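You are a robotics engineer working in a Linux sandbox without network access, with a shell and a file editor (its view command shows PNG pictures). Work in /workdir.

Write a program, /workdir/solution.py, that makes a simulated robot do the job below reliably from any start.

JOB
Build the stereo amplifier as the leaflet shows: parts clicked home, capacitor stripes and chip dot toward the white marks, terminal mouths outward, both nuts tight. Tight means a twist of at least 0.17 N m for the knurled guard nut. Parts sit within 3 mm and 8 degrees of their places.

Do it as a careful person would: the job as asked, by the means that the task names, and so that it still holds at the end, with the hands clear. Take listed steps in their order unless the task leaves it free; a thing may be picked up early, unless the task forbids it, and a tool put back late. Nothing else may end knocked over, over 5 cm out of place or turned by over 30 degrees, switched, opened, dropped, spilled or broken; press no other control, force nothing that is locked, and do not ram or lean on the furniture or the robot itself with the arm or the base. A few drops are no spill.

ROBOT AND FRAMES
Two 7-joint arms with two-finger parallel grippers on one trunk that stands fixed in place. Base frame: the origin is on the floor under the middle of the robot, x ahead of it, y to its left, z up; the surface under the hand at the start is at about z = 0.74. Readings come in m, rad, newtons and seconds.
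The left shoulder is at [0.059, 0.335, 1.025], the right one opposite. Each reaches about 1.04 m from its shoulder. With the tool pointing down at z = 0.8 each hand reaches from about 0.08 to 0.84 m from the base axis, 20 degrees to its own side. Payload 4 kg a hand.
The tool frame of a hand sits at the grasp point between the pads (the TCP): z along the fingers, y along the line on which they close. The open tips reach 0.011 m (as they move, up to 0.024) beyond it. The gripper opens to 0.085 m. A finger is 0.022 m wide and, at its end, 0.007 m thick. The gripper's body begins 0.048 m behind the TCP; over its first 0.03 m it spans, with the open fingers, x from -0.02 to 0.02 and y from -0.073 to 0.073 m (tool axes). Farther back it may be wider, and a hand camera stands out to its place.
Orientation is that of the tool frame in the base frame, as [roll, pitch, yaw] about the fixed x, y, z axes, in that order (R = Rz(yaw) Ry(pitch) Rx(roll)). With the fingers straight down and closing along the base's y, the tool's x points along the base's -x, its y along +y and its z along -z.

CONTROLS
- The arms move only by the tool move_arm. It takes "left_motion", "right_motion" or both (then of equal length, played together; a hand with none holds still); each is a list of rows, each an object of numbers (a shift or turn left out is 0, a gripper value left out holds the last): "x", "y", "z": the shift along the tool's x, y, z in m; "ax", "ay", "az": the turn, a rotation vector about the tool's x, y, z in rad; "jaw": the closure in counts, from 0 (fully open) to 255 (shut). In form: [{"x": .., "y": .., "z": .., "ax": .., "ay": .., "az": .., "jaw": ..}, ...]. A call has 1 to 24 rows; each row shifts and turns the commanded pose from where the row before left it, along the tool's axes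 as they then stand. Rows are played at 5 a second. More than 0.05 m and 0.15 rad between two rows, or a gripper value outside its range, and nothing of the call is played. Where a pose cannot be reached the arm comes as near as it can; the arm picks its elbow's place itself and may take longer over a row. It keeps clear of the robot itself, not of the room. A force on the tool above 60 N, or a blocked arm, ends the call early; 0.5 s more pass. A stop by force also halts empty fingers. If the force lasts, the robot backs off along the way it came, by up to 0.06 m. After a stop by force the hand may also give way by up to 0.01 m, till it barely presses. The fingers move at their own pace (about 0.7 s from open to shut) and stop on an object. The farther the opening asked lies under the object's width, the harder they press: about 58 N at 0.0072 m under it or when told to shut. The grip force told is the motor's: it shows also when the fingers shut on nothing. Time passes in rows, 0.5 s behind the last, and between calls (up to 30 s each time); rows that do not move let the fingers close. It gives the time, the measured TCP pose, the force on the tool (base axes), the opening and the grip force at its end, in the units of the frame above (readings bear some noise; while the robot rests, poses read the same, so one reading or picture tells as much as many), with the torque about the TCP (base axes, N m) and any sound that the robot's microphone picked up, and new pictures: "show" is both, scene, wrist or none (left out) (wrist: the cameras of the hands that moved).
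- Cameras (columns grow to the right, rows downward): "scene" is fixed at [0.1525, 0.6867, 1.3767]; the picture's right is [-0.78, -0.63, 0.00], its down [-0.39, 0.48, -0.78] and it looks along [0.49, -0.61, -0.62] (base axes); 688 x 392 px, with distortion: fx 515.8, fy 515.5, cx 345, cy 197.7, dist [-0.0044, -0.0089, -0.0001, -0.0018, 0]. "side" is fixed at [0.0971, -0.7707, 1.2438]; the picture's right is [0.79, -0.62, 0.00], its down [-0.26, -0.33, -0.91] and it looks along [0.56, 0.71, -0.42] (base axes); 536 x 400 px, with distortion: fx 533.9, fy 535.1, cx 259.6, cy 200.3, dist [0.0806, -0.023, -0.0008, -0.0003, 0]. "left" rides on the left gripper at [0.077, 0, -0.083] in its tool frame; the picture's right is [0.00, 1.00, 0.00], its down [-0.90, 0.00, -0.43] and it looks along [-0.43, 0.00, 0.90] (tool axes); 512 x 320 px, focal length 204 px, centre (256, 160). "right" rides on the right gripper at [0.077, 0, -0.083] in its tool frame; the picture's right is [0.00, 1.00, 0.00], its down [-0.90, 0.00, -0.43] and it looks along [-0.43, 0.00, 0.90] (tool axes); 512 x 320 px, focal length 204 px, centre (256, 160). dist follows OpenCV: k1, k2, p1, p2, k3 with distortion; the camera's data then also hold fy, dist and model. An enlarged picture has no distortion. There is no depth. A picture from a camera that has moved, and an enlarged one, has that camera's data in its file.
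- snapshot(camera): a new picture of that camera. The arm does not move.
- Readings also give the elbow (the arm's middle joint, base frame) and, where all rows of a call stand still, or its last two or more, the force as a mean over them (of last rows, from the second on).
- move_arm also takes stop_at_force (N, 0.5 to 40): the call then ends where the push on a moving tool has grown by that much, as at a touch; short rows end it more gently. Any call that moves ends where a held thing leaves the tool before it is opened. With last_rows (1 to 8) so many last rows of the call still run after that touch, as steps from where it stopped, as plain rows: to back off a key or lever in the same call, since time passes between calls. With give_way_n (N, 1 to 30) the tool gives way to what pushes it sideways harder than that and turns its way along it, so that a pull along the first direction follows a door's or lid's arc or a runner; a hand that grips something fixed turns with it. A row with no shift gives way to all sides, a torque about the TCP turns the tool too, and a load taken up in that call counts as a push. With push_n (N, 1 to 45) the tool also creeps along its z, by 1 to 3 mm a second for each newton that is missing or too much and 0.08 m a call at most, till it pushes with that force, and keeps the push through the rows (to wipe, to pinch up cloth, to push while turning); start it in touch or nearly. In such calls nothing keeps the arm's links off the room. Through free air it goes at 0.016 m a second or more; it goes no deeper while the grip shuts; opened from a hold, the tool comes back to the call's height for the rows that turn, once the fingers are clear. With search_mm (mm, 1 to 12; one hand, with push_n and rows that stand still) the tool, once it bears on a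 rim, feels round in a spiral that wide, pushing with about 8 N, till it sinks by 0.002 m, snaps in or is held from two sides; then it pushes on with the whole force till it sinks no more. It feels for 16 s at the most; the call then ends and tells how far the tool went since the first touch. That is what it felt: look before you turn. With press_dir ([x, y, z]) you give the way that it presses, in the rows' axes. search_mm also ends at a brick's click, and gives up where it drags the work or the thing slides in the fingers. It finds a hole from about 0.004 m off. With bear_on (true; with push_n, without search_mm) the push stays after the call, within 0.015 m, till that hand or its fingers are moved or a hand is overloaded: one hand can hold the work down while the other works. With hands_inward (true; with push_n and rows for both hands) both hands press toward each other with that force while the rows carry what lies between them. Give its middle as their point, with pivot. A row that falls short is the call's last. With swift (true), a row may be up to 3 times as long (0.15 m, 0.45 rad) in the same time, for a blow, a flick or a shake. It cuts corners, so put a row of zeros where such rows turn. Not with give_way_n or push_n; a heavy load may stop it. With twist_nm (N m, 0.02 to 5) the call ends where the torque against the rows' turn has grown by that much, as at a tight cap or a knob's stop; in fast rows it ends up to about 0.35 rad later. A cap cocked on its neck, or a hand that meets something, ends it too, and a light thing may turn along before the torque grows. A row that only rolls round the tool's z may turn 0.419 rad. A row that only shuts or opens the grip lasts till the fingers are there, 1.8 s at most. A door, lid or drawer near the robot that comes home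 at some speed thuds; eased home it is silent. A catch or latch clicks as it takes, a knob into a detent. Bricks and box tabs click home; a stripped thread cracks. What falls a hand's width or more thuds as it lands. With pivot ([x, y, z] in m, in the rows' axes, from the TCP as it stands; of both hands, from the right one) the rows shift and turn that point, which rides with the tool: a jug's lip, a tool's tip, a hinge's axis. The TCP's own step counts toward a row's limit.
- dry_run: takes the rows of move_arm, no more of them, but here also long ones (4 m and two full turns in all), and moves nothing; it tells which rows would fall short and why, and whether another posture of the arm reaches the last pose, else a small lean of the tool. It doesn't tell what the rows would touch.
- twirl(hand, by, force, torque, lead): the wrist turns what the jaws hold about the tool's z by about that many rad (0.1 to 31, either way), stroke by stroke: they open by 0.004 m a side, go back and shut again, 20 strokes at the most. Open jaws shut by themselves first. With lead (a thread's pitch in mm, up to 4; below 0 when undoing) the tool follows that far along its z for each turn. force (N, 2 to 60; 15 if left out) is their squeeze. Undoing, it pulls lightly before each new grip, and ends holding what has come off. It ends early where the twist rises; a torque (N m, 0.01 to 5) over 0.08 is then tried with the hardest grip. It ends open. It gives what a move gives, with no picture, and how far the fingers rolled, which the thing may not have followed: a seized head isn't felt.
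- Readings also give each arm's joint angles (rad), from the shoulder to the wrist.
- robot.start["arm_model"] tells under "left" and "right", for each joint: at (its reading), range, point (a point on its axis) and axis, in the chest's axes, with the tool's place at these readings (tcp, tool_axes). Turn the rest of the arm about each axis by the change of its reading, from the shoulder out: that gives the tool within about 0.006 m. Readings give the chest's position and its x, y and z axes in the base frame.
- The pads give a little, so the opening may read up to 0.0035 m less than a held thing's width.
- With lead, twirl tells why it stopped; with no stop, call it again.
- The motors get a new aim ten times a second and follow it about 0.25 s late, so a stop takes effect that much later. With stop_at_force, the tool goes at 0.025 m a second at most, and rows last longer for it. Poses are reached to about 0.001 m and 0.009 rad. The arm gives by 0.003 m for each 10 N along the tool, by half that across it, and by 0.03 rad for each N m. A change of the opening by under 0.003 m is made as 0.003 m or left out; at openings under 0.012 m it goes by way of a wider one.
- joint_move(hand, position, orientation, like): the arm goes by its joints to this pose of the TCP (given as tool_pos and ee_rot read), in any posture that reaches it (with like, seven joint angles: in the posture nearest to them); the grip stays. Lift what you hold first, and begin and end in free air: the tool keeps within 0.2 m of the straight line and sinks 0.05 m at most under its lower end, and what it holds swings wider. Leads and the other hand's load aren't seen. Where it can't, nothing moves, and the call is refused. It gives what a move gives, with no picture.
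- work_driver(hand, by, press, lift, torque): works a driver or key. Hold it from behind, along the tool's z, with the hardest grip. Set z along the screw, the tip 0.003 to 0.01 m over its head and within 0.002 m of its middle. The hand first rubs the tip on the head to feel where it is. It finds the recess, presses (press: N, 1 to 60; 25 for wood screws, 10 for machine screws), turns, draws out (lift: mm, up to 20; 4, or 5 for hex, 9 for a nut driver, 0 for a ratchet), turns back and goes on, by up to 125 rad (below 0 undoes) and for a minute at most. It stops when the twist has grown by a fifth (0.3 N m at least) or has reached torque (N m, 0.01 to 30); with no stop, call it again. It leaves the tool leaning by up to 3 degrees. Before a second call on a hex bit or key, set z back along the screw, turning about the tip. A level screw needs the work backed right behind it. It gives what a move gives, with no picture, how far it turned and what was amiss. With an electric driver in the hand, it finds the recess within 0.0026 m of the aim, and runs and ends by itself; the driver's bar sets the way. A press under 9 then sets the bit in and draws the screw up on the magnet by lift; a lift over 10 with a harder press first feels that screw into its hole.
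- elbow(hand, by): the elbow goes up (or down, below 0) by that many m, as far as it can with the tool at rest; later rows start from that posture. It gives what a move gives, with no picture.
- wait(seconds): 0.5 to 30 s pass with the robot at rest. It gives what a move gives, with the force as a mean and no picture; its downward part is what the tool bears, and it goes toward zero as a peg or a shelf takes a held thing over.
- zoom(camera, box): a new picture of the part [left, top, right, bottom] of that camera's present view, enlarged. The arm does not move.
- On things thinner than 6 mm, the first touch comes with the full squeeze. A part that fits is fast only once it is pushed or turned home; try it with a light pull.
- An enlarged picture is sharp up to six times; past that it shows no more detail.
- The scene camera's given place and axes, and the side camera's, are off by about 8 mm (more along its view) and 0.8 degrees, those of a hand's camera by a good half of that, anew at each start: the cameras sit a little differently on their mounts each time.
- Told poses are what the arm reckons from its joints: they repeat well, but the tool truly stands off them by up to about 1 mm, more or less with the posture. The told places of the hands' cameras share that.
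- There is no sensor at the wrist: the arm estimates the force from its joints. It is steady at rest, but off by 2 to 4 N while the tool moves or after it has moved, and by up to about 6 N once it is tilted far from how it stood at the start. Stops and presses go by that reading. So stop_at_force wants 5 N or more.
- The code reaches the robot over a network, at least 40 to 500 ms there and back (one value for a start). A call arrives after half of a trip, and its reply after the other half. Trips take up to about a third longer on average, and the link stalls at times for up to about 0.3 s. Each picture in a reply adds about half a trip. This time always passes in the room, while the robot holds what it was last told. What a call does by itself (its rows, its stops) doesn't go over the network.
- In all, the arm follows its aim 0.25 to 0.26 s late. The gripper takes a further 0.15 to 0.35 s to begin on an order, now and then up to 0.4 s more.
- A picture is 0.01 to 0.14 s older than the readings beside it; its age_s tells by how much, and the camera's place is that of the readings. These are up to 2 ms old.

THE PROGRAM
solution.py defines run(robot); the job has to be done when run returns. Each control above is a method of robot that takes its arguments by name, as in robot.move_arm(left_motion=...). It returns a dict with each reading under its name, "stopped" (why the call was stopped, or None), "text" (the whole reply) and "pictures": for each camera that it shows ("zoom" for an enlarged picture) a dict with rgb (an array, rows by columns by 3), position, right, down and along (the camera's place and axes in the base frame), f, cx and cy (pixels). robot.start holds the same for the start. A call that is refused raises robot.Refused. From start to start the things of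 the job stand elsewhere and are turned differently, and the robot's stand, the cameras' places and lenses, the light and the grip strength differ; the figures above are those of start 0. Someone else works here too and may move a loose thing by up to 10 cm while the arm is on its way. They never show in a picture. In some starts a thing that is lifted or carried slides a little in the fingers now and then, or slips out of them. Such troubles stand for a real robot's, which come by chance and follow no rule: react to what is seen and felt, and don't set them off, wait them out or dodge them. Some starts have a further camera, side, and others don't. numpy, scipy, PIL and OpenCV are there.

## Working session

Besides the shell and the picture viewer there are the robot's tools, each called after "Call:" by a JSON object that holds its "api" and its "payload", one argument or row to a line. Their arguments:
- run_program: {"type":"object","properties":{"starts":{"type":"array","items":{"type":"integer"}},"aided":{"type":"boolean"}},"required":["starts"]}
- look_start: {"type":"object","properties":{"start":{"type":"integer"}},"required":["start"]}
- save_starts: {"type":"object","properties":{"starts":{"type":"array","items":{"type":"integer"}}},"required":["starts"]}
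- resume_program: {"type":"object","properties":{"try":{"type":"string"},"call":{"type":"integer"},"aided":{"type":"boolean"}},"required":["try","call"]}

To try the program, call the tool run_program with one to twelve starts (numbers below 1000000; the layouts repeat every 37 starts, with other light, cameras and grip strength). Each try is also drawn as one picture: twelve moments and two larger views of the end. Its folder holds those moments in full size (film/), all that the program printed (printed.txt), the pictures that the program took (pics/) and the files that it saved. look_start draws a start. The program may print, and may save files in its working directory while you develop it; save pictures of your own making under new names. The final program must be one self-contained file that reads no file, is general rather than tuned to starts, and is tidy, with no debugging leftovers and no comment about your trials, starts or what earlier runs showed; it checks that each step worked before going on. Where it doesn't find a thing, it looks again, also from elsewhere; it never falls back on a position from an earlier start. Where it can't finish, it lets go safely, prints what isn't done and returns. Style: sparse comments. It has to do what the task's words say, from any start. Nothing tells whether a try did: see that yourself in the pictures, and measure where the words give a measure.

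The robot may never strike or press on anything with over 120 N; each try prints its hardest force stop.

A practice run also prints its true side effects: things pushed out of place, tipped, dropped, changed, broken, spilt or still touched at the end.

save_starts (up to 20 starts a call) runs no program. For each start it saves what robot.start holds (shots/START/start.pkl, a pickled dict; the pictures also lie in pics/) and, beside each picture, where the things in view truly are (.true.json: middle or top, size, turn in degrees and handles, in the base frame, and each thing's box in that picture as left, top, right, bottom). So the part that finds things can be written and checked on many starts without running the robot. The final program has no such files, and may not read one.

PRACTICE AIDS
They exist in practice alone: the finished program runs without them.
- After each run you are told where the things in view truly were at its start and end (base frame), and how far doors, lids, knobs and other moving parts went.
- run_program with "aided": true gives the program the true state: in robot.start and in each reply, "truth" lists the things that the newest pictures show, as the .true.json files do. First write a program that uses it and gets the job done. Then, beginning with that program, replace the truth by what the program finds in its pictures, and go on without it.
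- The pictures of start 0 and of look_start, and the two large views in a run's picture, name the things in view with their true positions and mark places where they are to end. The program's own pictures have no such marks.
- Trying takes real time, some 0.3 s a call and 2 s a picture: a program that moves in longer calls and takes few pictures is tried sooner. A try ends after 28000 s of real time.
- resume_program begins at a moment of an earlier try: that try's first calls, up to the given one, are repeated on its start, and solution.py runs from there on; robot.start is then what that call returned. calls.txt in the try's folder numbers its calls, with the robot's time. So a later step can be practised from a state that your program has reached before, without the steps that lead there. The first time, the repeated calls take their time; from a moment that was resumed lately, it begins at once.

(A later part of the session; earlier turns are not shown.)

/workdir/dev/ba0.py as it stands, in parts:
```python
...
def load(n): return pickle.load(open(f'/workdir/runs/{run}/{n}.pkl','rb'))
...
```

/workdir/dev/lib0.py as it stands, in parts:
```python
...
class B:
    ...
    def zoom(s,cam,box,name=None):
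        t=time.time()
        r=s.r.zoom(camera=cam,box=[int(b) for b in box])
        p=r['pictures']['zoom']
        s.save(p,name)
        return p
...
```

Call:
{"api": "run_program", "payload": {
  "starts": [123,124,125,126,127,128,129,130,131,132,133,134]
}}

```text
start 123: the program ran to its end; ended at 1813 s after 1044 calls; force stops 0; side effects: none; picture: runs/037_start123/film.png
truly, at the start (base frame, m): amplifier chassis middle [0.571, 0.15, 0.787], turned -90.0 degrees; spacer sleeve middle [0.559, -0.105, 0.769], turned -116.0 degrees; spacer sleeve middle [0.637, -0.128, 0.769], turned 64.0 degrees; heat sink middle [0.738, 0.485, 0.759], turned -42.0 degrees; guard plate middle [0.706, 0.15, 0.762], turned -90.0 degrees; amplifier chip middle [0.776, 0.567, 0.746], turned 35.0 degrees; relay middle [0.421, 0.348, 0.748], turned 61.0 degrees; blade fuse middle [0.678, 0.389, 0.751], turned 10.0 degrees; smoothing capacitor middle [0.702, 0.329, 0.759], turned -83.0 degrees; output choke middle [0.662, 0.558, 0.747], turned -37.0 degrees; terminal block middle [0.58, -0.043, 0.755], turned -31.0 degrees; small tone knob middle [0.792, -0.144, 0.748], turned 35.0 degrees; knurled guard nut middle [0.86, -0.119, 0.746], turned -145.0 degrees; smoothing capacitor middle [0.509, 0.535, 0.751], turned -16.0 degrees; output choke middle [0.604, 0.607, 0.747], turned 172.0 degrees; terminal block middle [0.69, -0.148, 0.755], turned 28.0 degrees
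truly, at the end (base frame, m): amplifier chassis middle [0.571, 0.15, 0.787], turned -90.0 degrees; spacer sleeve middle [0.62, 0.201, 0.789], turned 110.0 degrees; spacer sleeve middle [0.619, 0.007, 0.789], turned 62.0 degrees; heat sink middle [0.619, 0.104, 0.794], turned -90.0 degrees; guard plate middle [0.62, 0.105, 0.812], turned -90.0 degrees; amplifier chip middle [0.62, 0.104, 0.776], turned -90.0 degrees; relay middle [0.571, 0.105, 0.778], turned -90.0 degrees; blade fuse middle [0.571, 0.188, 0.778], turned 90.0 degrees; smoothing capacitor middle [0.619, 0.165, 0.787], turned -89.0 degrees; output choke middle [0.571, 0.147, 0.777], turned -90.0 degrees; terminal block middle [0.571, 0.015, 0.779], turned -90.0 degrees; small tone knob middle [0.521, 0.129, 0.783], turned 135.0 degrees; smoothing capacitor middle [0.619, 0.043, 0.787], turned -90.0 degrees; output choke middle [0.571, 0.063, 0.777], turned 0.0 degrees; terminal block middle [0.521, 0.015, 0.779], turned -90.0 degrees; small tone knob middle [0.521, 0.179, 0.783], turned 85.0 degrees

start 124: the program ran to its end; ended at 2448 s after 1392 calls; force stops 0; side effects: none; picture: runs/037_start124/film.png
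truly, at the start (base frame, m): amplifier chassis middle [0.571, 0.0, 0.787], turned -90.0 degrees; spacer sleeve middle [0.527, -0.363, 0.769], turned -131.0 degrees; spacer sleeve middle [0.739, -0.323, 0.769], turned -153.0 degrees; heat sink middle [0.76, 0.344, 0.755], turned 87.0 degrees; guard plate middle [0.706, 0.0, 0.762], turned -90.0 degrees; amplifier chip middle [0.611, 0.212, 0.754], turned -99.0 degrees; relay middle [0.441, 0.442, 0.748], turned 149.0 degrees; blade fuse middle [0.386, 0.413, 0.743], turned 164.0 degrees; smoothing capacitor middle [0.529, 0.264, 0.759], turned 90.0 degrees; output choke middle [0.593, 0.431, 0.747], turned -48.0 degrees; terminal block middle [0.49, -0.294, 0.755], turned -176.0 degrees; small tone knob middle [0.564, -0.416, 0.748], turned -124.0 degrees; knurled guard nut middle [0.79, -0.291, 0.746], turned -148.0 degrees; smoothing capacitor middle [0.57, 0.337, 0.759], turned 36.0 degrees; output choke middle [0.731, 0.236, 0.755], turned 72.0 degrees; terminal block middle [0.732, -0.142, 0.755], turned 109.0 degrees
truly, at the end (base frame, m): amplifier chassis middle [0.572, -0.001, 0.787], turned -90.0 degrees; spacer sleeve middle [0.62, -0.144, 0.789], turned -114.0 degrees; spacer sleeve middle [0.62, 0.05, 0.789], turned -83.0 degrees; heat sink middle [0.62, -0.046, 0.794], turned 90.0 degrees; guard plate middle [0.619, -0.047, 0.812], turned -90.0 degrees; amplifier chip middle [0.62, -0.046, 0.776], turned -90.0 degrees; relay middle [0.572, -0.046, 0.778], turned -90.0 degrees; blade fuse middle [0.571, 0.038, 0.778], turned 90.0 degrees; smoothing capacitor middle [0.62, 0.015, 0.787], turned -89.0 degrees; output choke middle [0.572, -0.088, 0.777], turned 90.0 degrees; terminal block middle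 [0.522, -0.136, 0.779], turned -91.0 degrees; small tone knob middle [0.522, 0.028, 0.783], turned -121.0 degrees; knurled guard nut middle [0.62, -0.143, 0.821], turned 28.0 degrees; smoothing capacitor middle [0.62, -0.107, 0.787], turned -90.0 degrees; output choke middle [0.572, -0.004, 0.777], turned 0.0 degrees; terminal block middle [0.572, -0.136, 0.779], turned -90.0 degrees

start 125: the program ran to its end; ended at 2132 s after 1263 calls; force stops 0; side effects: none; picture: runs/037_start125/film.png
truly, at the start (base frame, m): amplifier chassis middle [0.621, 0.1, 0.787], turned -90.0 degrees; spacer sleeve middle [0.848, -0.203, 0.761], turned -118.0 degrees; spacer sleeve middle [0.781, -0.31, 0.761], turned -134.0 degrees; heat sink middle [0.648, 0.361, 0.759], turned -17.0 degrees; guard plate middle [0.756, 0.1, 0.762], turned -90.0 degrees; amplifier chip middle [0.791, 0.407, 0.754], turned 0.0 degrees; relay middle [0.712, 0.307, 0.756], turned 10.0 degrees; blade fuse middle [0.579, 0.318, 0.751], turned 47.0 degrees; smoothing capacitor middle [0.766, 0.29, 0.759], turned 143.0 degrees; output choke middle [0.732, 0.423, 0.755], turned -162.0 degrees; terminal block middle [0.526, -0.171, 0.755], turned -177.0 degrees; small tone knob middle [0.768, -0.184, 0.756], turned -51.0 degrees; knurled guard nut middle [0.667, -0.281, 0.75], turned 2.0 degrees; smoothing capacitor middle [0.521, 0.516, 0.751], turned -15.0 degrees; output choke middle [0.651, 0.538, 0.747], turned 110.0 degrees; terminal block middle [0.625, -0.13, 0.755], turned 117.0 degrees
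truly, at the end (base frame, m): amplifier chassis middle [0.621, 0.1, 0.787], turned -90.0 degrees; spacer sleeve middle [0.669, 0.152, 0.789], turned -84.0 degrees; spacer sleeve middle [0.669, -0.043, 0.789], turned -170.0 degrees; heat sink middle [0.669, 0.054, 0.794], turned 89.0 degrees; guard plate middle [0.668, 0.054, 0.812], turned -90.0 degrees; amplifier chip middle [0.669, 0.054, 0.777], turned -90.0 degrees; relay middle [0.621, 0.055, 0.778], turned 90.0 degrees; blade fuse middle [0.621, 0.14, 0.778], turned 90.0 degrees; smoothing capacitor middle [0.669, 0.115, 0.787], turned -91.0 degrees; output choke middle [0.621, 0.097, 0.777], turned 180.0 degrees; terminal block middle [0.571, -0.035, 0.779], turned -90.0 degrees; small tone knob middle [0.571, 0.079, 0.783], turned 27.0 degrees; knurled guard nut middle [0.669, -0.043, 0.821], turned 55.0 degrees; smoothing capacitor middle [0.669, -0.007, 0.787], turned -90.0 degrees; output choke middle [0.621, 0.013, 0.777], turned 90.0 degrees; terminal block middle [0.621, -0.035, 0.779], turned -90.0 degrees

start 126: the program ran to its end; ended at 2457 s after 1432 calls; force stops 0; side effects: none; picture: runs/037_start126/film.png
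truly, at the start (base frame, m): amplifier chassis middle [0.571, -0.05, 0.787], turned -90.0 degrees; spacer sleeve middle [0.613, -0.282, 0.769], turned -157.0 degrees; spacer sleeve middle [0.593, -0.484, 0.761], turned -115.0 degrees; heat sink middle [0.686, 0.183, 0.759], turned -20.0 degrees; guard plate middle [0.706, -0.05, 0.762], turned -90.0 degrees; amplifier chip middle [0.701, 0.087, 0.754], turned 94.0 degrees; relay middle [0.466, 0.165, 0.752], turned 34.0 degrees; blade fuse middle [0.64, 0.317, 0.751], turned -132.0 degrees; smoothing capacitor middle [0.68, 0.374, 0.751], turned 5.0 degrees; output choke middle [0.626, 0.266, 0.755], turned 89.0 degrees; terminal block middle [0.777, -0.344, 0.747], turned -85.0 degrees; small tone knob middle [0.575, -0.331, 0.756], turned 171.0 degrees; knurled guard nut middle [0.453, -0.335, 0.746], turned 1.0 degrees; smoothing capacitor middle [0.5, 0.402, 0.751], turned -139.0 degrees; output choke middle [0.597, 0.365, 0.747], turned -64.0 degrees; terminal block middle [0.656, -0.48, 0.747], turned -96.0 degrees
truly, at the end (base frame, m): amplifier chassis middle [0.569, -0.051, 0.787], turned -91.0 degrees; spacer sleeve middle [0.618, -0.001, 0.789], turned -129.0 degrees; spacer sleeve middle [0.615, -0.194, 0.789], turned -68.0 degrees; heat sink middle [0.616, -0.098, 0.794], turned 90.0 degrees; guard plate middle [0.616, -0.098, 0.812], turned -91.0 degrees; amplifier chip middle [0.616, -0.098, 0.777], turned -91.0 degrees; relay middle [0.568, -0.096, 0.778], turned -91.0 degrees; blade fuse middle [0.569, -0.012, 0.778], turned 89.0 degrees; smoothing capacitor middle [0.616, -0.159, 0.787], turned -90.0 degrees; output choke middle [0.569, -0.054, 0.777], turned -90.0 degrees; terminal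 block middle [0.567, -0.186, 0.779], turned -91.0 degrees; small tone knob middle [0.519, -0.071, 0.783], turned -130.0 degrees; knurled guard nut middle [0.615, -0.195, 0.821], turned -1.0 degrees; smoothing capacitor middle [0.617, -0.037, 0.787], turned -91.0 degrees; output choke middle [0.568, -0.138, 0.777], turned -91.0 degrees; terminal block middle [0.517, -0.185, 0.779], turned -91.0 degrees

start 127: the program ran to its end; ended at 2230 s after 1281 calls; force stops 0; side effects: none; picture: runs/037_start127/film.png
truly, at the start (base frame, m): amplifier chassis middle [0.571, 0.05, 0.787], turned -90.0 degrees; spacer sleeve middle [0.878, -0.316, 0.761], turned 89.0 degrees; spacer sleeve middle [0.613, -0.253, 0.769], turned 63.0 degrees; heat sink middle [0.677, 0.267, 0.759], turned -61.0 degrees; guard plate middle [0.706, 0.05, 0.762], turned -90.0 degrees; amplifier chip middle [0.46, -0.012, 0.746], turned -67.0 degrees; relay middle [0.431, 0.396, 0.748], turned 27.0 degrees; blade fuse middle [0.315, 0.215, 0.743], turned -66.0 degrees; smoothing capacitor middle [0.583, 0.327, 0.759], turned -26.0 degrees; output choke middle [0.435, 0.462, 0.747], turned 84.0 degrees; terminal block middle [0.728, -0.271, 0.755], turned 22.0 degrees; small tone knob middle [0.543, -0.412, 0.748], turned -53.0 degrees; knurled guard nut middle [0.407, -0.137, 0.746], turned -149.0 degrees; smoothing capacitor middle [0.457, 0.288, 0.753], turned -168.0 degrees; output choke middle [0.62, 0.245, 0.755], turned -79.0 degrees; terminal block middle [0.506, -0.149, 0.755], turned -61.0 degrees
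truly, at the end (base frame, m): amplifier chassis middle [0.571, 0.05, 0.787], turned -90.0 degrees; spacer sleeve middle [0.618, -0.093, 0.789], turned -130.0 degrees; spacer sleeve middle [0.618, 0.101, 0.789], turned -39.0 degrees; heat sink middle [0.619, 0.004, 0.794], turned -90.0 degrees; guard plate middle [0.619, 0.004, 0.812], turned -90.0 degrees; amplifier chip middle [0.619, 0.004, 0.777], turned -90.0 degrees; relay middle [0.571, 0.005, 0.778], turned -90.0 degrees; blade fuse middle [0.571, 0.088, 0.778], turned 90.0 degrees; smoothing capacitor middle [0.619, -0.057, 0.787], turned -90.0 degrees; output choke middle [0.571, -0.037, 0.777], turned -180.0 degrees; terminal block middle [0.521, -0.085, 0.779], turned -90.0 degrees; small tone knob middle [0.521, 0.029, 0.783], turned -45.0 degrees; knurled guard nut middle [0.619, -0.093, 0.821], turned -82.0 degrees; smoothing capacitor middle [0.619, 0.065, 0.787], turned -90.0 degrees; output choke middle [0.571, 0.047, 0.777], turned 90.0 degrees; terminal block middle [0.571, -0.085, 0.779], turned -90.0 degrees

start 128: the program ran to its end; ended at 2299 s after 1100 calls; force stops 0; side effects: none; picture: runs/037_start128/film.png
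truly, at the start (base frame, m): amplifier chassis middle [0.571, 0.0, 0.787], turned -90.0 degrees; spacer sleeve middle [0.581, -0.336, 0.769], turned 174.0 degrees; spacer sleeve middle [0.554, -0.294, 0.769], turned -176.0 degrees; heat sink middle [0.459, 0.245, 0.756], turned -66.0 degrees; guard plate middle [0.706, 0.0, 0.762], turned -90.0 degrees; amplifier chip middle [0.52, 0.352, 0.754], turned -151.0 degrees; relay middle [0.735, 0.321, 0.756], turned -103.0 degrees; blade fuse middle [0.454, 0.402, 0.743], turned -163.0 degrees; smoothing capacitor middle [0.739, 0.187, 0.759], turned -118.0 degrees; output choke middle [0.537, 0.184, 0.755], turned 174.0 degrees; terminal block middle [0.499, -0.22, 0.755], turned -174.0 degrees; small tone knob middle [0.405, -0.15, 0.748], turned 112.0 degrees; knurled guard nut middle [0.772, -0.257, 0.746], turned 169.0 degrees; smoothing capacitor middle [0.514, 0.227, 0.759], turned 82.0 degrees; output choke middle [0.739, 0.411, 0.747], turned 79.0 degrees; terminal block middle [0.692, -0.15, 0.755], turned -122.0 degrees
truly, at the end (base frame, m): amplifier chassis middle [0.571, 0.0, 0.787], turned -90.0 degrees; spacer sleeve middle [0.618, -0.143, 0.789], turned -25.0 degrees; spacer sleeve middle [0.619, 0.052, 0.789], turned 137.0 degrees; heat sink middle [0.618, -0.047, 0.794], turned 90.0 degrees; guard plate middle [0.619, -0.046, 0.812], turned -90.0 degrees; amplifier chip middle [0.619, -0.046, 0.777], turned -90.0 degrees; relay middle [0.571, -0.045, 0.778], turned -90.0 degrees; blade fuse middle [0.571, 0.04, 0.778], turned 90.0 degrees; smoothing capacitor middle [0.619, -0.107, 0.787], turned -89.0 degrees; output choke middle [0.571, -0.003, 0.777], turned 90.0 degrees; terminal block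 middle [0.521, -0.135, 0.779], turned -90.0 degrees; small tone knob middle [0.521, 0.029, 0.783], turned 24.0 degrees; knurled guard nut middle [0.619, -0.143, 0.821], turned -94.0 degrees; smoothing capacitor middle [0.619, 0.015, 0.787], turned -91.0 degrees; output choke middle [0.571, -0.087, 0.777], turned 180.0 degrees; terminal block middle [0.571, -0.135, 0.779], turned -90.0 degrees

start 129: the program ran to its end; ended at 2540 s after 1484 calls; force stops 0; side effects: none; picture: runs/037_start129/film.png
truly, at the start (base frame, m): amplifier chassis middle [0.571, 0.05, 0.787], turned -90.0 degrees; spacer sleeve middle [0.703, -0.094, 0.769], turned -56.0 degrees; spacer sleeve middle [0.735, -0.285, 0.769], turned 130.0 degrees; heat sink middle [0.336, 0.374, 0.751], turned 14.0 degrees; guard plate middle [0.706, 0.05, 0.762], turned -90.0 degrees; amplifier chip middle [0.667, 0.297, 0.754], turned -10.0 degrees; relay middle [0.635, 0.321, 0.756], turned -98.0 degrees; blade fuse middle [0.524, 0.34, 0.751], turned 165.0 degrees; smoothing capacitor middle [0.355, 0.21, 0.751], turned 33.0 degrees; output choke middle [0.725, 0.342, 0.755], turned 44.0 degrees; terminal block middle [0.352, -0.076, 0.747], turned -94.0 degrees; small tone knob middle [0.547, -0.164, 0.756], turned -164.0 degrees; knurled guard nut middle [0.569, -0.279, 0.754], turned 149.0 degrees; smoothing capacitor middle [0.484, 0.301, 0.759], turned -18.0 degrees; output choke middle [0.601, 0.261, 0.755], turned -105.0 degrees; terminal block middle [0.48, -0.25, 0.755], turned -180.0 degrees
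truly, at the end (base frame, m): amplifier chassis middle [0.567, 0.048, 0.787], turned -92.0 degrees; spacer sleeve middle [0.616, 0.098, 0.789], turned 3.0 degrees; spacer sleeve middle [0.611, -0.096, 0.789], turned -78.0 degrees; heat sink middle [0.615, 0.0, 0.794], turned 88.0 degrees; guard plate middle [0.614, 0.0, 0.812], turned -92.0 degrees; amplifier chip middle [0.614, 0.001, 0.777], turned -92.0 degrees; relay middle [0.566, 0.003, 0.778], turned 88.0 degrees; blade fuse middle [0.568, 0.087, 0.778], turned 88.0 degrees; smoothing capacitor middle [0.616, 0.062, 0.787], turned -92.0 degrees; output choke middle [0.565, -0.039, 0.777], turned -2.0 degrees; terminal block middle [0.564, -0.087, 0.779], turned -91.0 degrees; small tone knob middle [0.518, 0.078, 0.783], turned 177.0 degrees; knurled guard nut middle [0.612, -0.096, 0.821], turned 12.0 degrees; smoothing capacitor middle [0.612, -0.06, 0.787], turned -91.0 degrees; output choke middle [0.567, 0.045, 0.777], turned -1.0 degrees; terminal block middle [0.514, -0.086, 0.779], turned -92.0 degrees

start 130: the program ran to its end; ended at 9296 s after 6928 calls; force stops 0; side effects: none; picture: runs/037_start130/film.png
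truly, at the start (base frame, m): amplifier chassis middle [0.571, -0.05, 0.787], turned -90.0 degrees; spacer sleeve middle [0.41, -0.22, 0.761], turned -176.0 degrees; spacer sleeve middle [0.688, -0.438, 0.761], turned -108.0 degrees; heat sink middle [0.48, 0.334, 0.756], turned -31.0 degrees; guard plate middle [0.706, -0.05, 0.762], turned -90.0 degrees; amplifier chip middle [0.718, 0.168, 0.754], turned -82.0 degrees; relay middle [0.621, 0.207, 0.756], turned -144.0 degrees; blade fuse middle [0.47, 0.149, 0.748], turned -26.0 degrees; smoothing capacitor middle [0.717, 0.36, 0.751], turned -67.0 degrees; output choke middle [0.772, 0.286, 0.747], turned -126.0 degrees; terminal block middle [0.445, -0.169, 0.747], turned -179.0 degrees; small tone knob middle [0.781, -0.287, 0.748], turned 89.0 degrees; knurled guard nut middle [0.562, -0.286, 0.754], turned -75.0 degrees; smoothing capacitor middle [0.623, 0.335, 0.755], turned 117.0 degrees; output choke middle [0.535, 0.131, 0.755], turned -99.0 degrees; terminal block middle [0.61, -0.239, 0.755], turned -26.0 degrees
truly, at the end (base frame, m): amplifier chassis middle [0.572, -0.038, 0.791], turned -98.0 degrees; spacer sleeve middle [0.41, -0.22, 0.761], turned -176.0 degrees; spacer sleeve middle [0.688, -0.438, 0.761], turned -108.0 degrees; heat sink middle [0.48, 0.334, 0.756], turned -31.0 degrees; guard plate middle [0.706, -0.05, 0.762], turned -90.0 degrees; amplifier chip middle [0.613, -0.09, 0.779], turned -98.0 degrees; relay middle [0.565, -0.082, 0.781], turned 82.0 degrees; blade fuse middle [0.577, 0.001, 0.783], turned -98.0 degrees; smoothing capacitor middle [0.717, 0.36, 0.751], turned -67.0 degrees; output choke middle [0.571, -0.041, 0.781], turned 172.0 degrees; terminal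 block middle [0.503, -0.164, 0.78], turned -98.0 degrees; small tone knob middle [0.781, -0.287, 0.748], turned 89.0 degrees; knurled guard nut middle [0.562, -0.286, 0.754], turned -75.0 degrees; smoothing capacitor middle [0.623, 0.336, 0.755], turned 118.0 degrees; output choke middle [0.536, 0.131, 0.755], turned -99.0 degrees; terminal block middle [0.553, -0.171, 0.78], turned -98.0 degrees
Stopped: no choke is to be found. Not put in: choke, capacitor, capacitor, heat sink, sleeve, sleeve, guard plate, nut, nut, volume knob, tone knob, tone knob

start 131: the program ran to its end; ended at 2694 s after 1404 calls; force stops 0; side effects: none; picture: runs/037_start131/film.png
truly, at the start (base frame, m): amplifier chassis middle [0.582, 0.088, 0.787], turned -90.0 degrees; spacer sleeve middle [0.556, -0.124, 0.769], turned -155.0 degrees; spacer sleeve middle [0.6, -0.132, 0.769], turned -119.0 degrees; heat sink middle [0.549, 0.297, 0.759], turned -170.0 degrees; guard plate middle [0.717, 0.088, 0.762], turned -90.0 degrees; amplifier chip middle [0.756, 0.426, 0.754], turned -78.0 degrees; relay middle [0.425, 0.172, 0.748], turned -158.0 degrees; blade fuse middle [0.582, 0.422, 0.751], turned -113.0 degrees; smoothing capacitor middle [0.716, 0.27, 0.759], turned -99.0 degrees; output choke middle [0.839, 0.355, 0.747], turned -134.0 degrees; terminal block middle [0.455, 0.015, 0.747], turned -131.0 degrees; small tone knob middle [0.44, -0.029, 0.748], turned 27.0 degrees; knurled guard nut middle [0.531, -0.23, 0.754], turned 162.0 degrees; smoothing capacitor middle [0.635, 0.352, 0.759], turned -58.0 degrees; output choke middle [0.433, 0.46, 0.747], turned 61.0 degrees; terminal block middle [0.829, -0.292, 0.747], turned 142.0 degrees
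truly, at the end (base frame, m): amplifier chassis middle [0.579, 0.09, 0.787], turned -89.0 degrees; spacer sleeve middle [0.629, -0.053, 0.789], turned -106.0 degrees; spacer sleeve middle [0.626, 0.141, 0.789], turned -131.0 degrees; heat sink middle [0.629, 0.044, 0.794], turned -89.0 degrees; guard plate middle [0.627, 0.044, 0.812], turned 91.0 degrees; amplifier chip middle [0.628, 0.045, 0.777], turned -89.0 degrees; relay middle [0.58, 0.045, 0.778], turned -89.0 degrees; blade fuse middle [0.579, 0.128, 0.778], turned 91.0 degrees; smoothing capacitor middle [0.627, 0.106, 0.787], turned -89.0 degrees; output choke middle [0.579, 0.087, 0.777], turned 1.0 degrees; terminal block middle [0.582, -0.045, 0.779], turned -89.0 degrees; small tone knob middle [0.529, 0.118, 0.783], turned 158.0 degrees; knurled guard nut middle [0.63, -0.052, 0.821], turned -139.0 degrees; smoothing capacitor middle [0.629, -0.016, 0.787], turned -89.0 degrees; output choke middle [0.581, 0.003, 0.777], turned -179.0 degrees; terminal block middle [0.532, -0.046, 0.779], turned -89.0 degrees

start 132: the program ran to its end; ended at 2384 s after 1467 calls; force stops 0; side effects: none; picture: runs/037_start132/film.png
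truly, at the start (base frame, m): amplifier chassis middle [0.571, 0.1, 0.787], turned -90.0 degrees; spacer sleeve middle [0.448, -0.315, 0.761], turned -174.0 degrees; spacer sleeve middle [0.655, -0.161, 0.769], turned -108.0 degrees; heat sink middle [0.458, 0.488, 0.751], turned -126.0 degrees; guard plate middle [0.706, 0.1, 0.762], turned -90.0 degrees; amplifier chip middle [0.604, 0.387, 0.754], turned -57.0 degrees; relay middle [0.603, 0.483, 0.751], turned 112.0 degrees; blade fuse middle [0.453, 0.15, 0.743], turned -169.0 degrees; smoothing capacitor middle [0.718, 0.291, 0.759], turned -14.0 degrees; output choke middle [0.632, 0.323, 0.755], turned 76.0 degrees; terminal block middle [0.628, -0.292, 0.749], turned -112.0 degrees; small tone knob middle [0.596, -0.093, 0.756], turned -89.0 degrees; knurled guard nut middle [0.374, -0.066, 0.746], turned 20.0 degrees; smoothing capacitor middle [0.67, 0.522, 0.751], turned -153.0 degrees; output choke middle [0.67, 0.318, 0.755], turned -148.0 degrees; terminal block middle [0.716, -0.036, 0.755], turned -53.0 degrees
truly, at the end (base frame, m): amplifier chassis middle [0.571, 0.1, 0.787], turned -90.0 degrees; spacer sleeve middle [0.618, -0.043, 0.789], turned 2.0 degrees; spacer sleeve middle [0.619, 0.151, 0.789], turned -74.0 degrees; heat sink middle [0.62, 0.054, 0.794], turned -90.0 degrees; guard plate middle [0.619, 0.055, 0.812], turned 90.0 degrees; amplifier chip middle [0.619, 0.054, 0.777], turned -90.0 degrees; relay middle [0.571, 0.055, 0.778], turned -90.0 degrees; blade fuse middle [0.571, 0.14, 0.778], turned 89.0 degrees; smoothing capacitor middle [0.619, 0.115, 0.787], turned -90.0 degrees; output choke middle [0.571, 0.097, 0.777], turned 90.0 degrees; terminal block middle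 [0.521, -0.034, 0.779], turned -90.0 degrees; small tone knob middle [0.521, 0.13, 0.783], turned 108.0 degrees; knurled guard nut middle [0.619, 0.151, 0.821], turned 129.0 degrees; smoothing capacitor middle [0.619, -0.007, 0.787], turned -90.0 degrees; output choke middle [0.571, 0.013, 0.777], turned -180.0 degrees; terminal block middle [0.571, -0.035, 0.779], turned -90.0 degrees

start 133: the program ran to its end; ended at 2188 s after 1245 calls; force stops 0; side effects: none; picture: runs/037_start133/film.png
truly, at the start (base frame, m): amplifier chassis middle [0.621, 0.15, 0.787], turned -90.0 degrees; spacer sleeve middle [0.579, -0.189, 0.769], turned -113.0 degrees; spacer sleeve middle [0.553, -0.035, 0.769], turned 31.0 degrees; heat sink middle [0.52, 0.392, 0.758], turned 129.0 degrees; guard plate middle [0.756, 0.15, 0.762], turned -90.0 degrees; amplifier chip middle [0.401, 0.272, 0.746], turned -41.0 degrees; relay middle [0.671, 0.333, 0.756], turned 3.0 degrees; blade fuse middle [0.577, 0.433, 0.751], turned -64.0 degrees; smoothing capacitor middle [0.589, 0.503, 0.759], turned -66.0 degrees; output choke middle [0.654, 0.385, 0.755], turned 169.0 degrees; terminal block middle [0.579, -0.097, 0.755], turned 149.0 degrees; small tone knob middle [0.928, -0.094, 0.748], turned 28.0 degrees; knurled guard nut middle [0.529, -0.13, 0.754], turned -86.0 degrees; smoothing capacitor middle [0.618, 0.336, 0.759], turned -69.0 degrees; output choke middle [0.791, 0.374, 0.755], turned 118.0 degrees; terminal block middle [0.66, -0.251, 0.747], turned -151.0 degrees
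truly, at the end (base frame, m): amplifier chassis middle [0.621, 0.15, 0.787], turned -90.0 degrees; spacer sleeve middle [0.669, 0.007, 0.789], turned -62.0 degrees; spacer sleeve middle [0.668, 0.202, 0.789], turned 180.0 degrees; heat sink middle [0.669, 0.104, 0.794], turned -91.0 degrees; guard plate middle [0.669, 0.104, 0.812], turned -90.0 degrees; amplifier chip middle [0.669, 0.104, 0.777], turned -90.0 degrees; relay middle [0.621, 0.105, 0.778], turned 90.0 degrees; blade fuse middle [0.621, 0.189, 0.778], turned 90.0 degrees; smoothing capacitor middle [0.669, 0.043, 0.787], turned -90.0 degrees; output choke middle [0.621, 0.147, 0.777], turned 90.0 degrees; terminal block middle [0.621, 0.015, 0.779], turned -89.0 degrees; small tone knob middle [0.571, 0.129, 0.783], turned 45.0 degrees; knurled guard nut middle [0.669, 0.007, 0.821], turned -29.0 degrees; smoothing capacitor middle [0.669, 0.165, 0.787], turned -90.0 degrees; output choke middle [0.621, 0.063, 0.777], turned 0.0 degrees; terminal block middle [0.571, 0.015, 0.779], turned -90.0 degrees

start 134: the program ran to its end; ended at 2074 s after 1149 calls; force stops 0; side effects: none; picture: runs/037_start134/film.png
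truly, at the start (base frame, m): amplifier chassis middle [0.571, -0.05, 0.787], turned -90.0 degrees; spacer sleeve middle [0.742, -0.192, 0.769], turned 178.0 degrees; spacer sleeve middle [0.582, -0.46, 0.761], turned -115.0 degrees; heat sink middle [0.469, 0.316, 0.758], turned 116.0 degrees; guard plate middle [0.706, -0.05, 0.762], turned -90.0 degrees; amplifier chip middle [0.446, 0.126, 0.746], turned 125.0 degrees; relay middle [0.599, 0.402, 0.748], turned -2.0 degrees; blade fuse middle [0.659, 0.155, 0.751], turned -42.0 degrees; smoothing capacitor middle [0.814, 0.212, 0.751], turned -146.0 degrees; output choke middle [0.736, 0.137, 0.755], turned 140.0 degrees; terminal block middle [0.477, -0.26, 0.755], turned 174.0 degrees; small tone knob middle [0.665, -0.359, 0.756], turned -143.0 degrees; knurled guard nut middle [0.72, -0.342, 0.754], turned 3.0 degrees; smoothing capacitor middle [0.555, 0.2, 0.759], turned 42.0 degrees; output choke middle [0.561, 0.25, 0.755], turned 149.0 degrees; terminal block middle [0.552, -0.397, 0.755], turned 11.0 degrees
truly, at the end (base frame, m): amplifier chassis middle [0.572, -0.05, 0.787], turned -90.0 degrees; spacer sleeve middle [0.62, 0.001, 0.789], turned 152.0 degrees; spacer sleeve middle [0.62, -0.193, 0.789], turned -66.0 degrees; heat sink middle [0.619, -0.096, 0.794], turned -90.0 degrees; guard plate middle [0.62, -0.095, 0.812], turned -90.0 degrees; amplifier chip middle [0.62, -0.096, 0.777], turned -90.0 degrees; relay middle [0.572, -0.095, 0.778], turned -90.0 degrees; blade fuse middle [0.572, -0.011, 0.778], turned 90.0 degrees; smoothing capacitor middle [0.62, -0.157, 0.787], turned -90.0 degrees; output choke middle [0.572, -0.053, 0.777], turned 90.0 degrees; terminal block middle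 [0.572, -0.185, 0.779], turned -90.0 degrees; small tone knob middle [0.522, -0.071, 0.783], turned -64.0 degrees; knurled guard nut middle [0.62, -0.193, 0.821], turned 128.0 degrees; smoothing capacitor middle [0.62, -0.035, 0.787], turned -90.0 degrees; output choke middle [0.572, -0.137, 0.777], turned -90.0 degrees; terminal block middle [0.522, -0.185, 0.779], turned -90.0 degrees
```

```bash
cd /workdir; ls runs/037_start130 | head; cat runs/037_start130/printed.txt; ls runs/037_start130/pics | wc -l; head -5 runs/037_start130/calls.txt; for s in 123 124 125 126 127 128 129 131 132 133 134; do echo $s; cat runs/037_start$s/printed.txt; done
```

```text
calls.txt
film
film.png
pics
printed.txt
solution.py
Stopped: no choke is to be found. Not put in: choke, capacitor, capacitor, heat sink, sleeve, sleeve, guard plate, nut, nut, volume knob, tone knob, tone knob
3204
1 0.1 s snapshot
2 0.2 s snapshot
3 0.5 s dry_run
4 4.0 s move_arm
5 5.7 s move_arm
123
124
125
126
127
128
129
131
132
133
134
```

View /workdir/runs/037_start130/film.png

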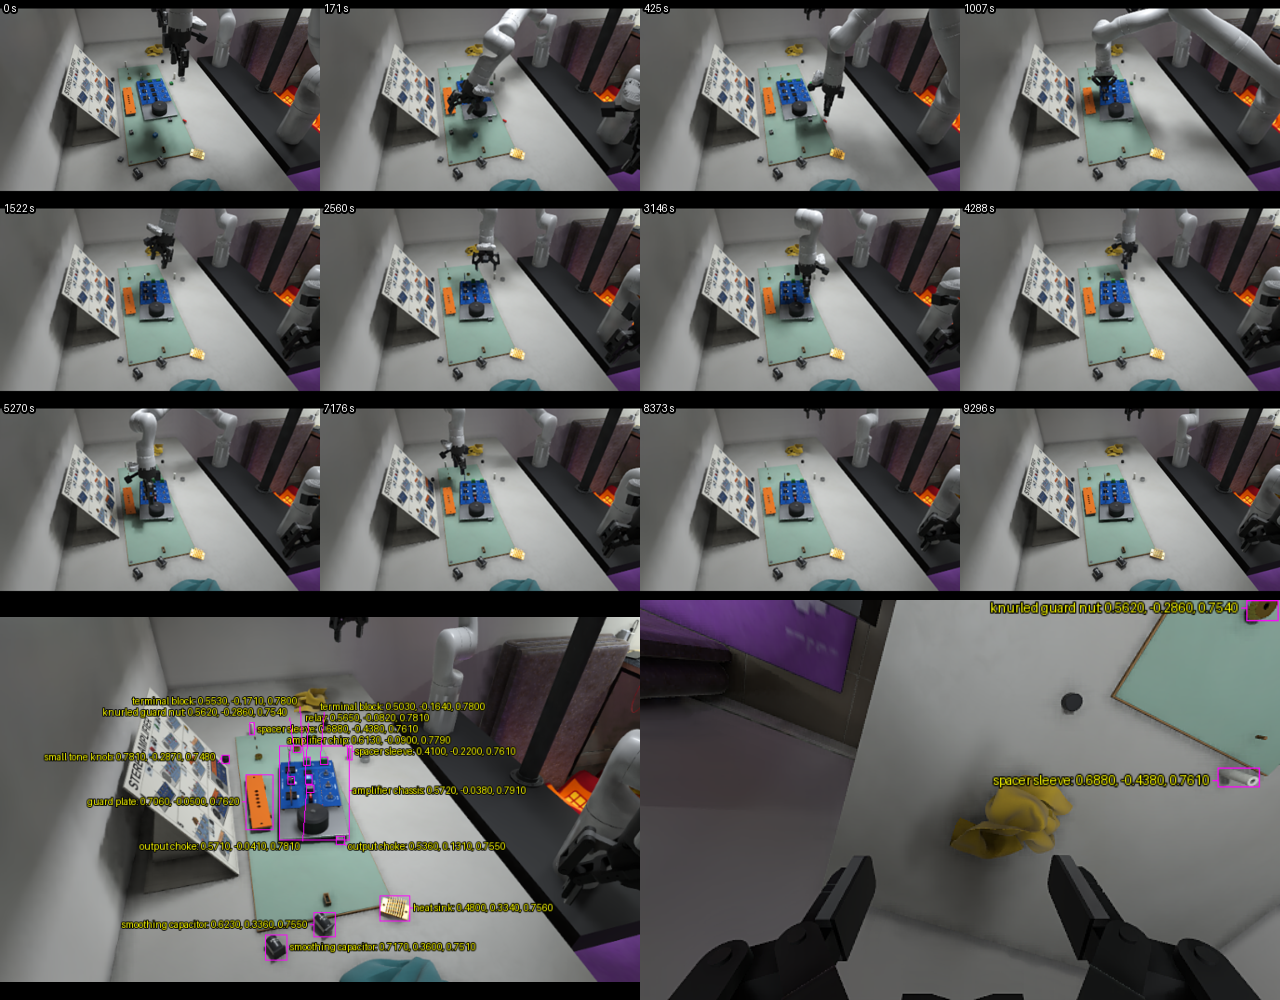

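```bash
cd /workdir; cat dev/zm.py; ls runs/037_start130/pics | head -20; awk '$2<1700' runs/037_start130/calls.txt | awk '{print $4}' | sort | uniq -c; awk '$2<1700' runs/037_start130/calls.txt | tail -1; ls runs/037_start130/film
```

```text
"""zm.py RUN FIRST STEP: montage of the program's pictures"""
import cv2,glob,json,sys,numpy as np
run,first,step=sys.argv[1],int(sys.argv[2]),int(sys.argv[3])
num=lambda f:int(f.split('/')[-1].split('_')[0])
fs=sorted(glob.glob(f'/workdir/runs/{run}/pics/*zoom.png'),key=num); print(len(fs),num(fs[-1]))
fs=[f for f in fs if num(f)>=first][::step][:48]
ims=[]
for f in fs:
    im=cv2.resize(cv2.imread(f),(240,150),interpolation=cv2.INTER_AREA); j=json.load(open(f[:-4]+'.json'))
    cv2.putText(im,str(num(f))+' %.2f %.2f %.2f'%tuple(j['position']),(2,12),0,0.42,(0,255,255),1); ims.append(im)
while len(ims)%6: ims.append(0*ims[0])
cv2.imwrite('/tmp/a.png',np.vstack([np.hstack(ims[i:i+6]) for i in range(0,len(ims),6)]))
000_left.json
000_left.png
000_right.json
000_right.png
000_scene.json
000_scene.png
000_side.json
000_side.png
001_left.json
001_left.png
002_right.json
002_right.png
008_zoom.json
008_zoom.png
013_zoom.json
013_zoom.png
017_zoom.json
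017_zoom.png
022_zoom.json
022_zoom.png
    269 dry_run
      2 elbow
      1 joint_move
    510 move_arm
      2 snapshot
    263 wait
    263 zoom
1310 1699.4 s move_arm
00_0s.png
01_171s.png
02_425s.png
03_1007s.png
04_1522s.png
05_2560s.png
06_3146s.png
07_4288s.png
08_5270s.png
09_7176s.png
10_8373s.png
11_9296s.png
```

```bash
cd /workdir; python3 dev/zm.py 037_start130 0 3; sed -n '1,1400p' runs/037_start130/calls.txt | awk 'NR%100==0'
```

```text
1596 7022
100 107.6 s zoom
200 235.9 s dry_run
300 381.7 s zoom
400 509.7 s move_arm
500 642.2 s wait
600 759.3 s move_arm
700 874.8 s move_arm
800 1023.0 s move_arm
900 1163.0 s dry_run
1000 1303.4 s move_arm
1100 1432.5 s zoom
1200 1559.2 s dry_run
1300 1687.6 s zoom
1400 1822.8 s wait
```

View /tmp/a.png

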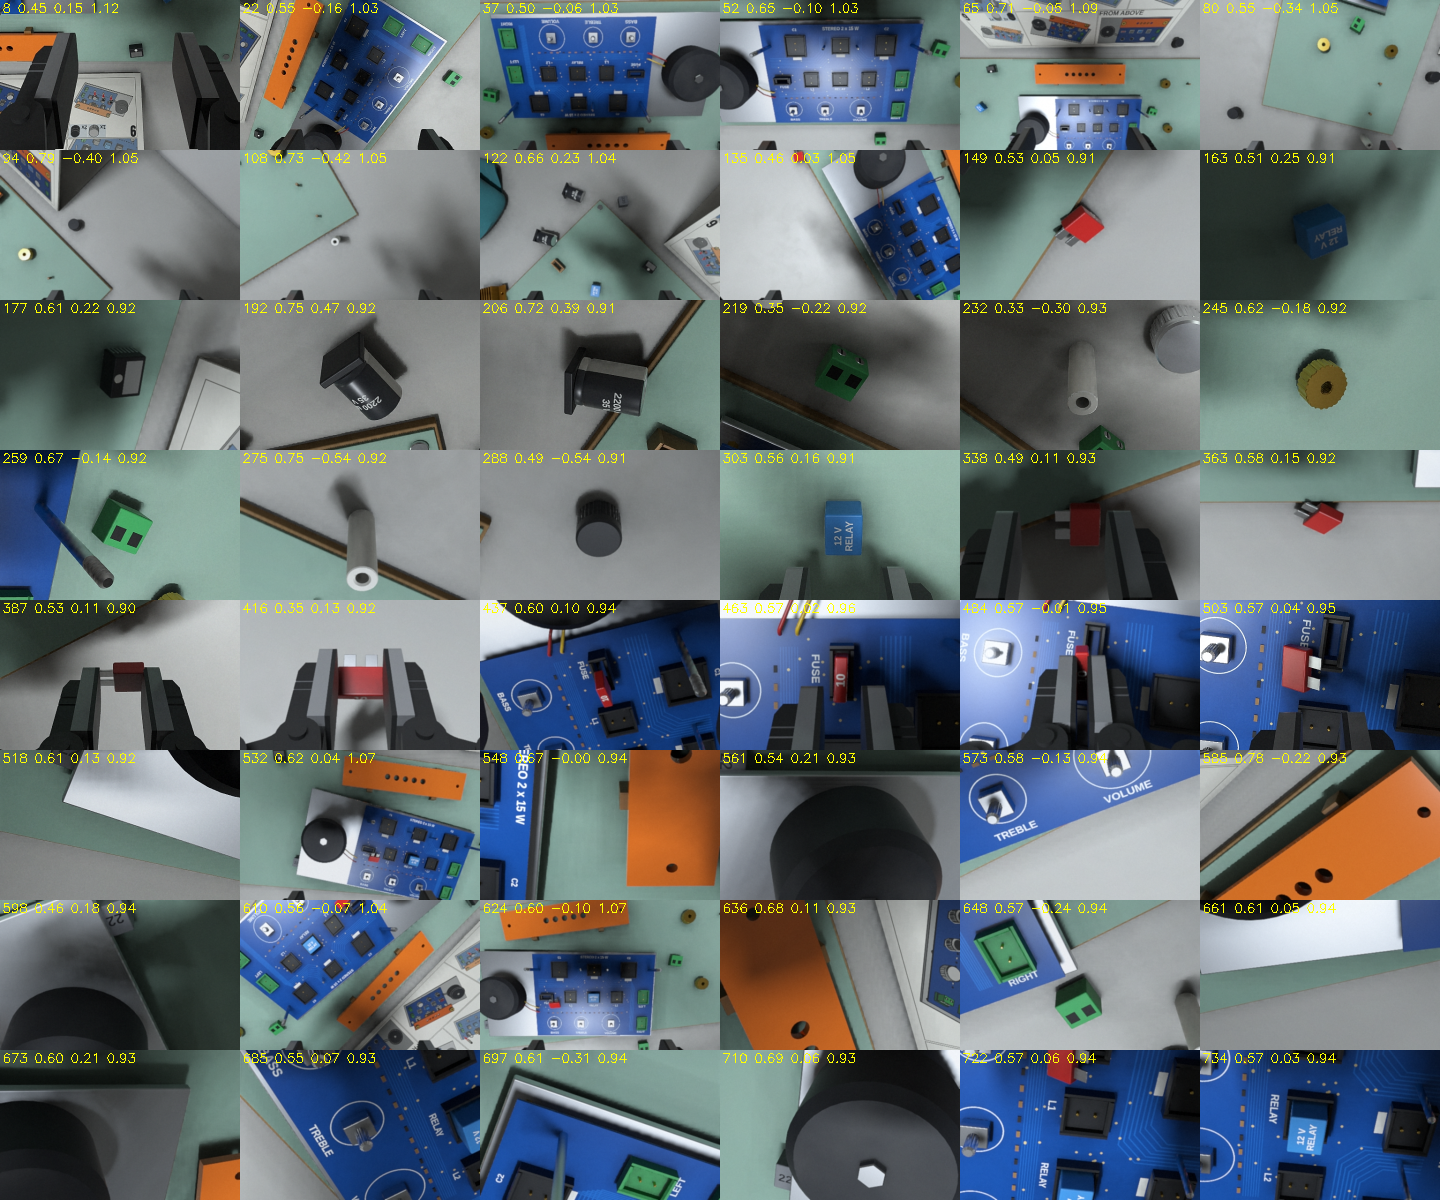

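```bash
cd /workdir; cat > dev/zm2.py <<'E'
"""zm2.py RUN FIRST LAST [W]: larger montage of the program's pictures"""
import cv2,glob,json,sys,numpy as np
run,first,last=sys.argv[1],int(sys.argv[2]),int(sys.argv[3]); W=int(sys.argv[4]) if len(sys.argv)>4 else 320
num=lambda f:int(f.split('/')[-1].split('_')[0])
fs=sorted(glob.glob(f'/workdir/runs/{run}/pics/*zoom.png'),key=num)
fs=[f for f in fs if first<=num(f)<=last]
ims=[]
for f in fs:
    im=cv2.resize(cv2.imread(f),(W,W*5//8),interpolation=cv2.INTER_AREA); j=json.load(open(f[:-4]+'.json'))
    cv2.putText(im,str(num(f))+' %.2f %.2f %.2f'%tuple(j['position']),(2,12),0,0.42,(0,255,255),1); ims.append(im)
n=1600//W
while len(ims)%n: ims.append(0*ims[0])
cv2.imwrite('/tmp/a.png',np.vstack([np.hstack(ims[i:i+n]) for i in range(0,len(ims),n)]))
print(len(fs))
E
python3 dev/zm2.py 037_start130 300 535 320; sed -n '415,510p' runs/037_start130/calls.txt | awk '{printf "%s:%s:%s ", $1,$2,substr($4,1,4)}'
```

```text
31
415:533.1:zoom 416:534.6:dry_ 417:538.0:move 418:539.1:wait 419:539.2:zoom 420:540.6:move 421:541.6:move 422:543.8:move 423:544.8:move 424:545.8:move 425:546.8:move 426:547.8:move 427:549.2:move 428:551.0:move 429:552.1:wait 430:552.2:zoom 431:553.2:dry_ 432:555.8:move 433:556.9:wait 434:557.0:zoom 435:558.7:move 436:558.8:dry_ 437:559.8:move 438:561.0:wait 439:561.0:zoom 440:561.9:move 441:564.1:move 442:565.4:move 443:566.6:move 444:567.8:move 445:568.0:dry_ 446:571.0:move 447:572.1:wait 448:572.2:zoom 449:572.4:dry_ 450:573.6:move 451:574.7:wait 452:574.8:zoom 453:575.7:dry_ 454:579.8:move 455:580.0:dry_ 456:584.4:move 457:585.5:wait 458:585.6:zoom 459:586.6:move 460:587.6:move 461:587.8:dry_ 462:590.0:move 463:591.1:wait 464:591.3:zoom 465:591.5:dry_ 466:594.1:move 467:595.2:wait 468:595.3:zoom 469:595.6:dry_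 470:597.4:move 471:598.5:wait 472:598.6:zoom 473:598.9:dry_ 474:602.3:move 475:603.5:wait 476:603.5:zoom 477:603.9:dry_ 478:608.2:move 479:608.4:dry_ 480:612.7:move 481:613.8:wait 482:613.9:zoom 483:614.1:dry_ 484:615.7:move 485:616.8:wait 486:616.9:zoom 487:617.2:dry_ 488:620.5:move 489:621.6:wait 490:621.8:zoom 491:622.0:dry_ 492:625.1:move 493:633.3:join 494:633.5:dry_ 495:636.9:move 496:638.0:wait 497:638.1:zoom 498:638.5:dry_ 499:641.0:move 500:642.2:wait 501:642.3:zoom 502:642.6:dry_ 503:646.8:move 504:647.9:wait 505:648.0:zoom 506:648.4:dry_ 507:650.2:move 508:651.3:wait 509:651.4:zoom 510:651.7:dry_ 
```

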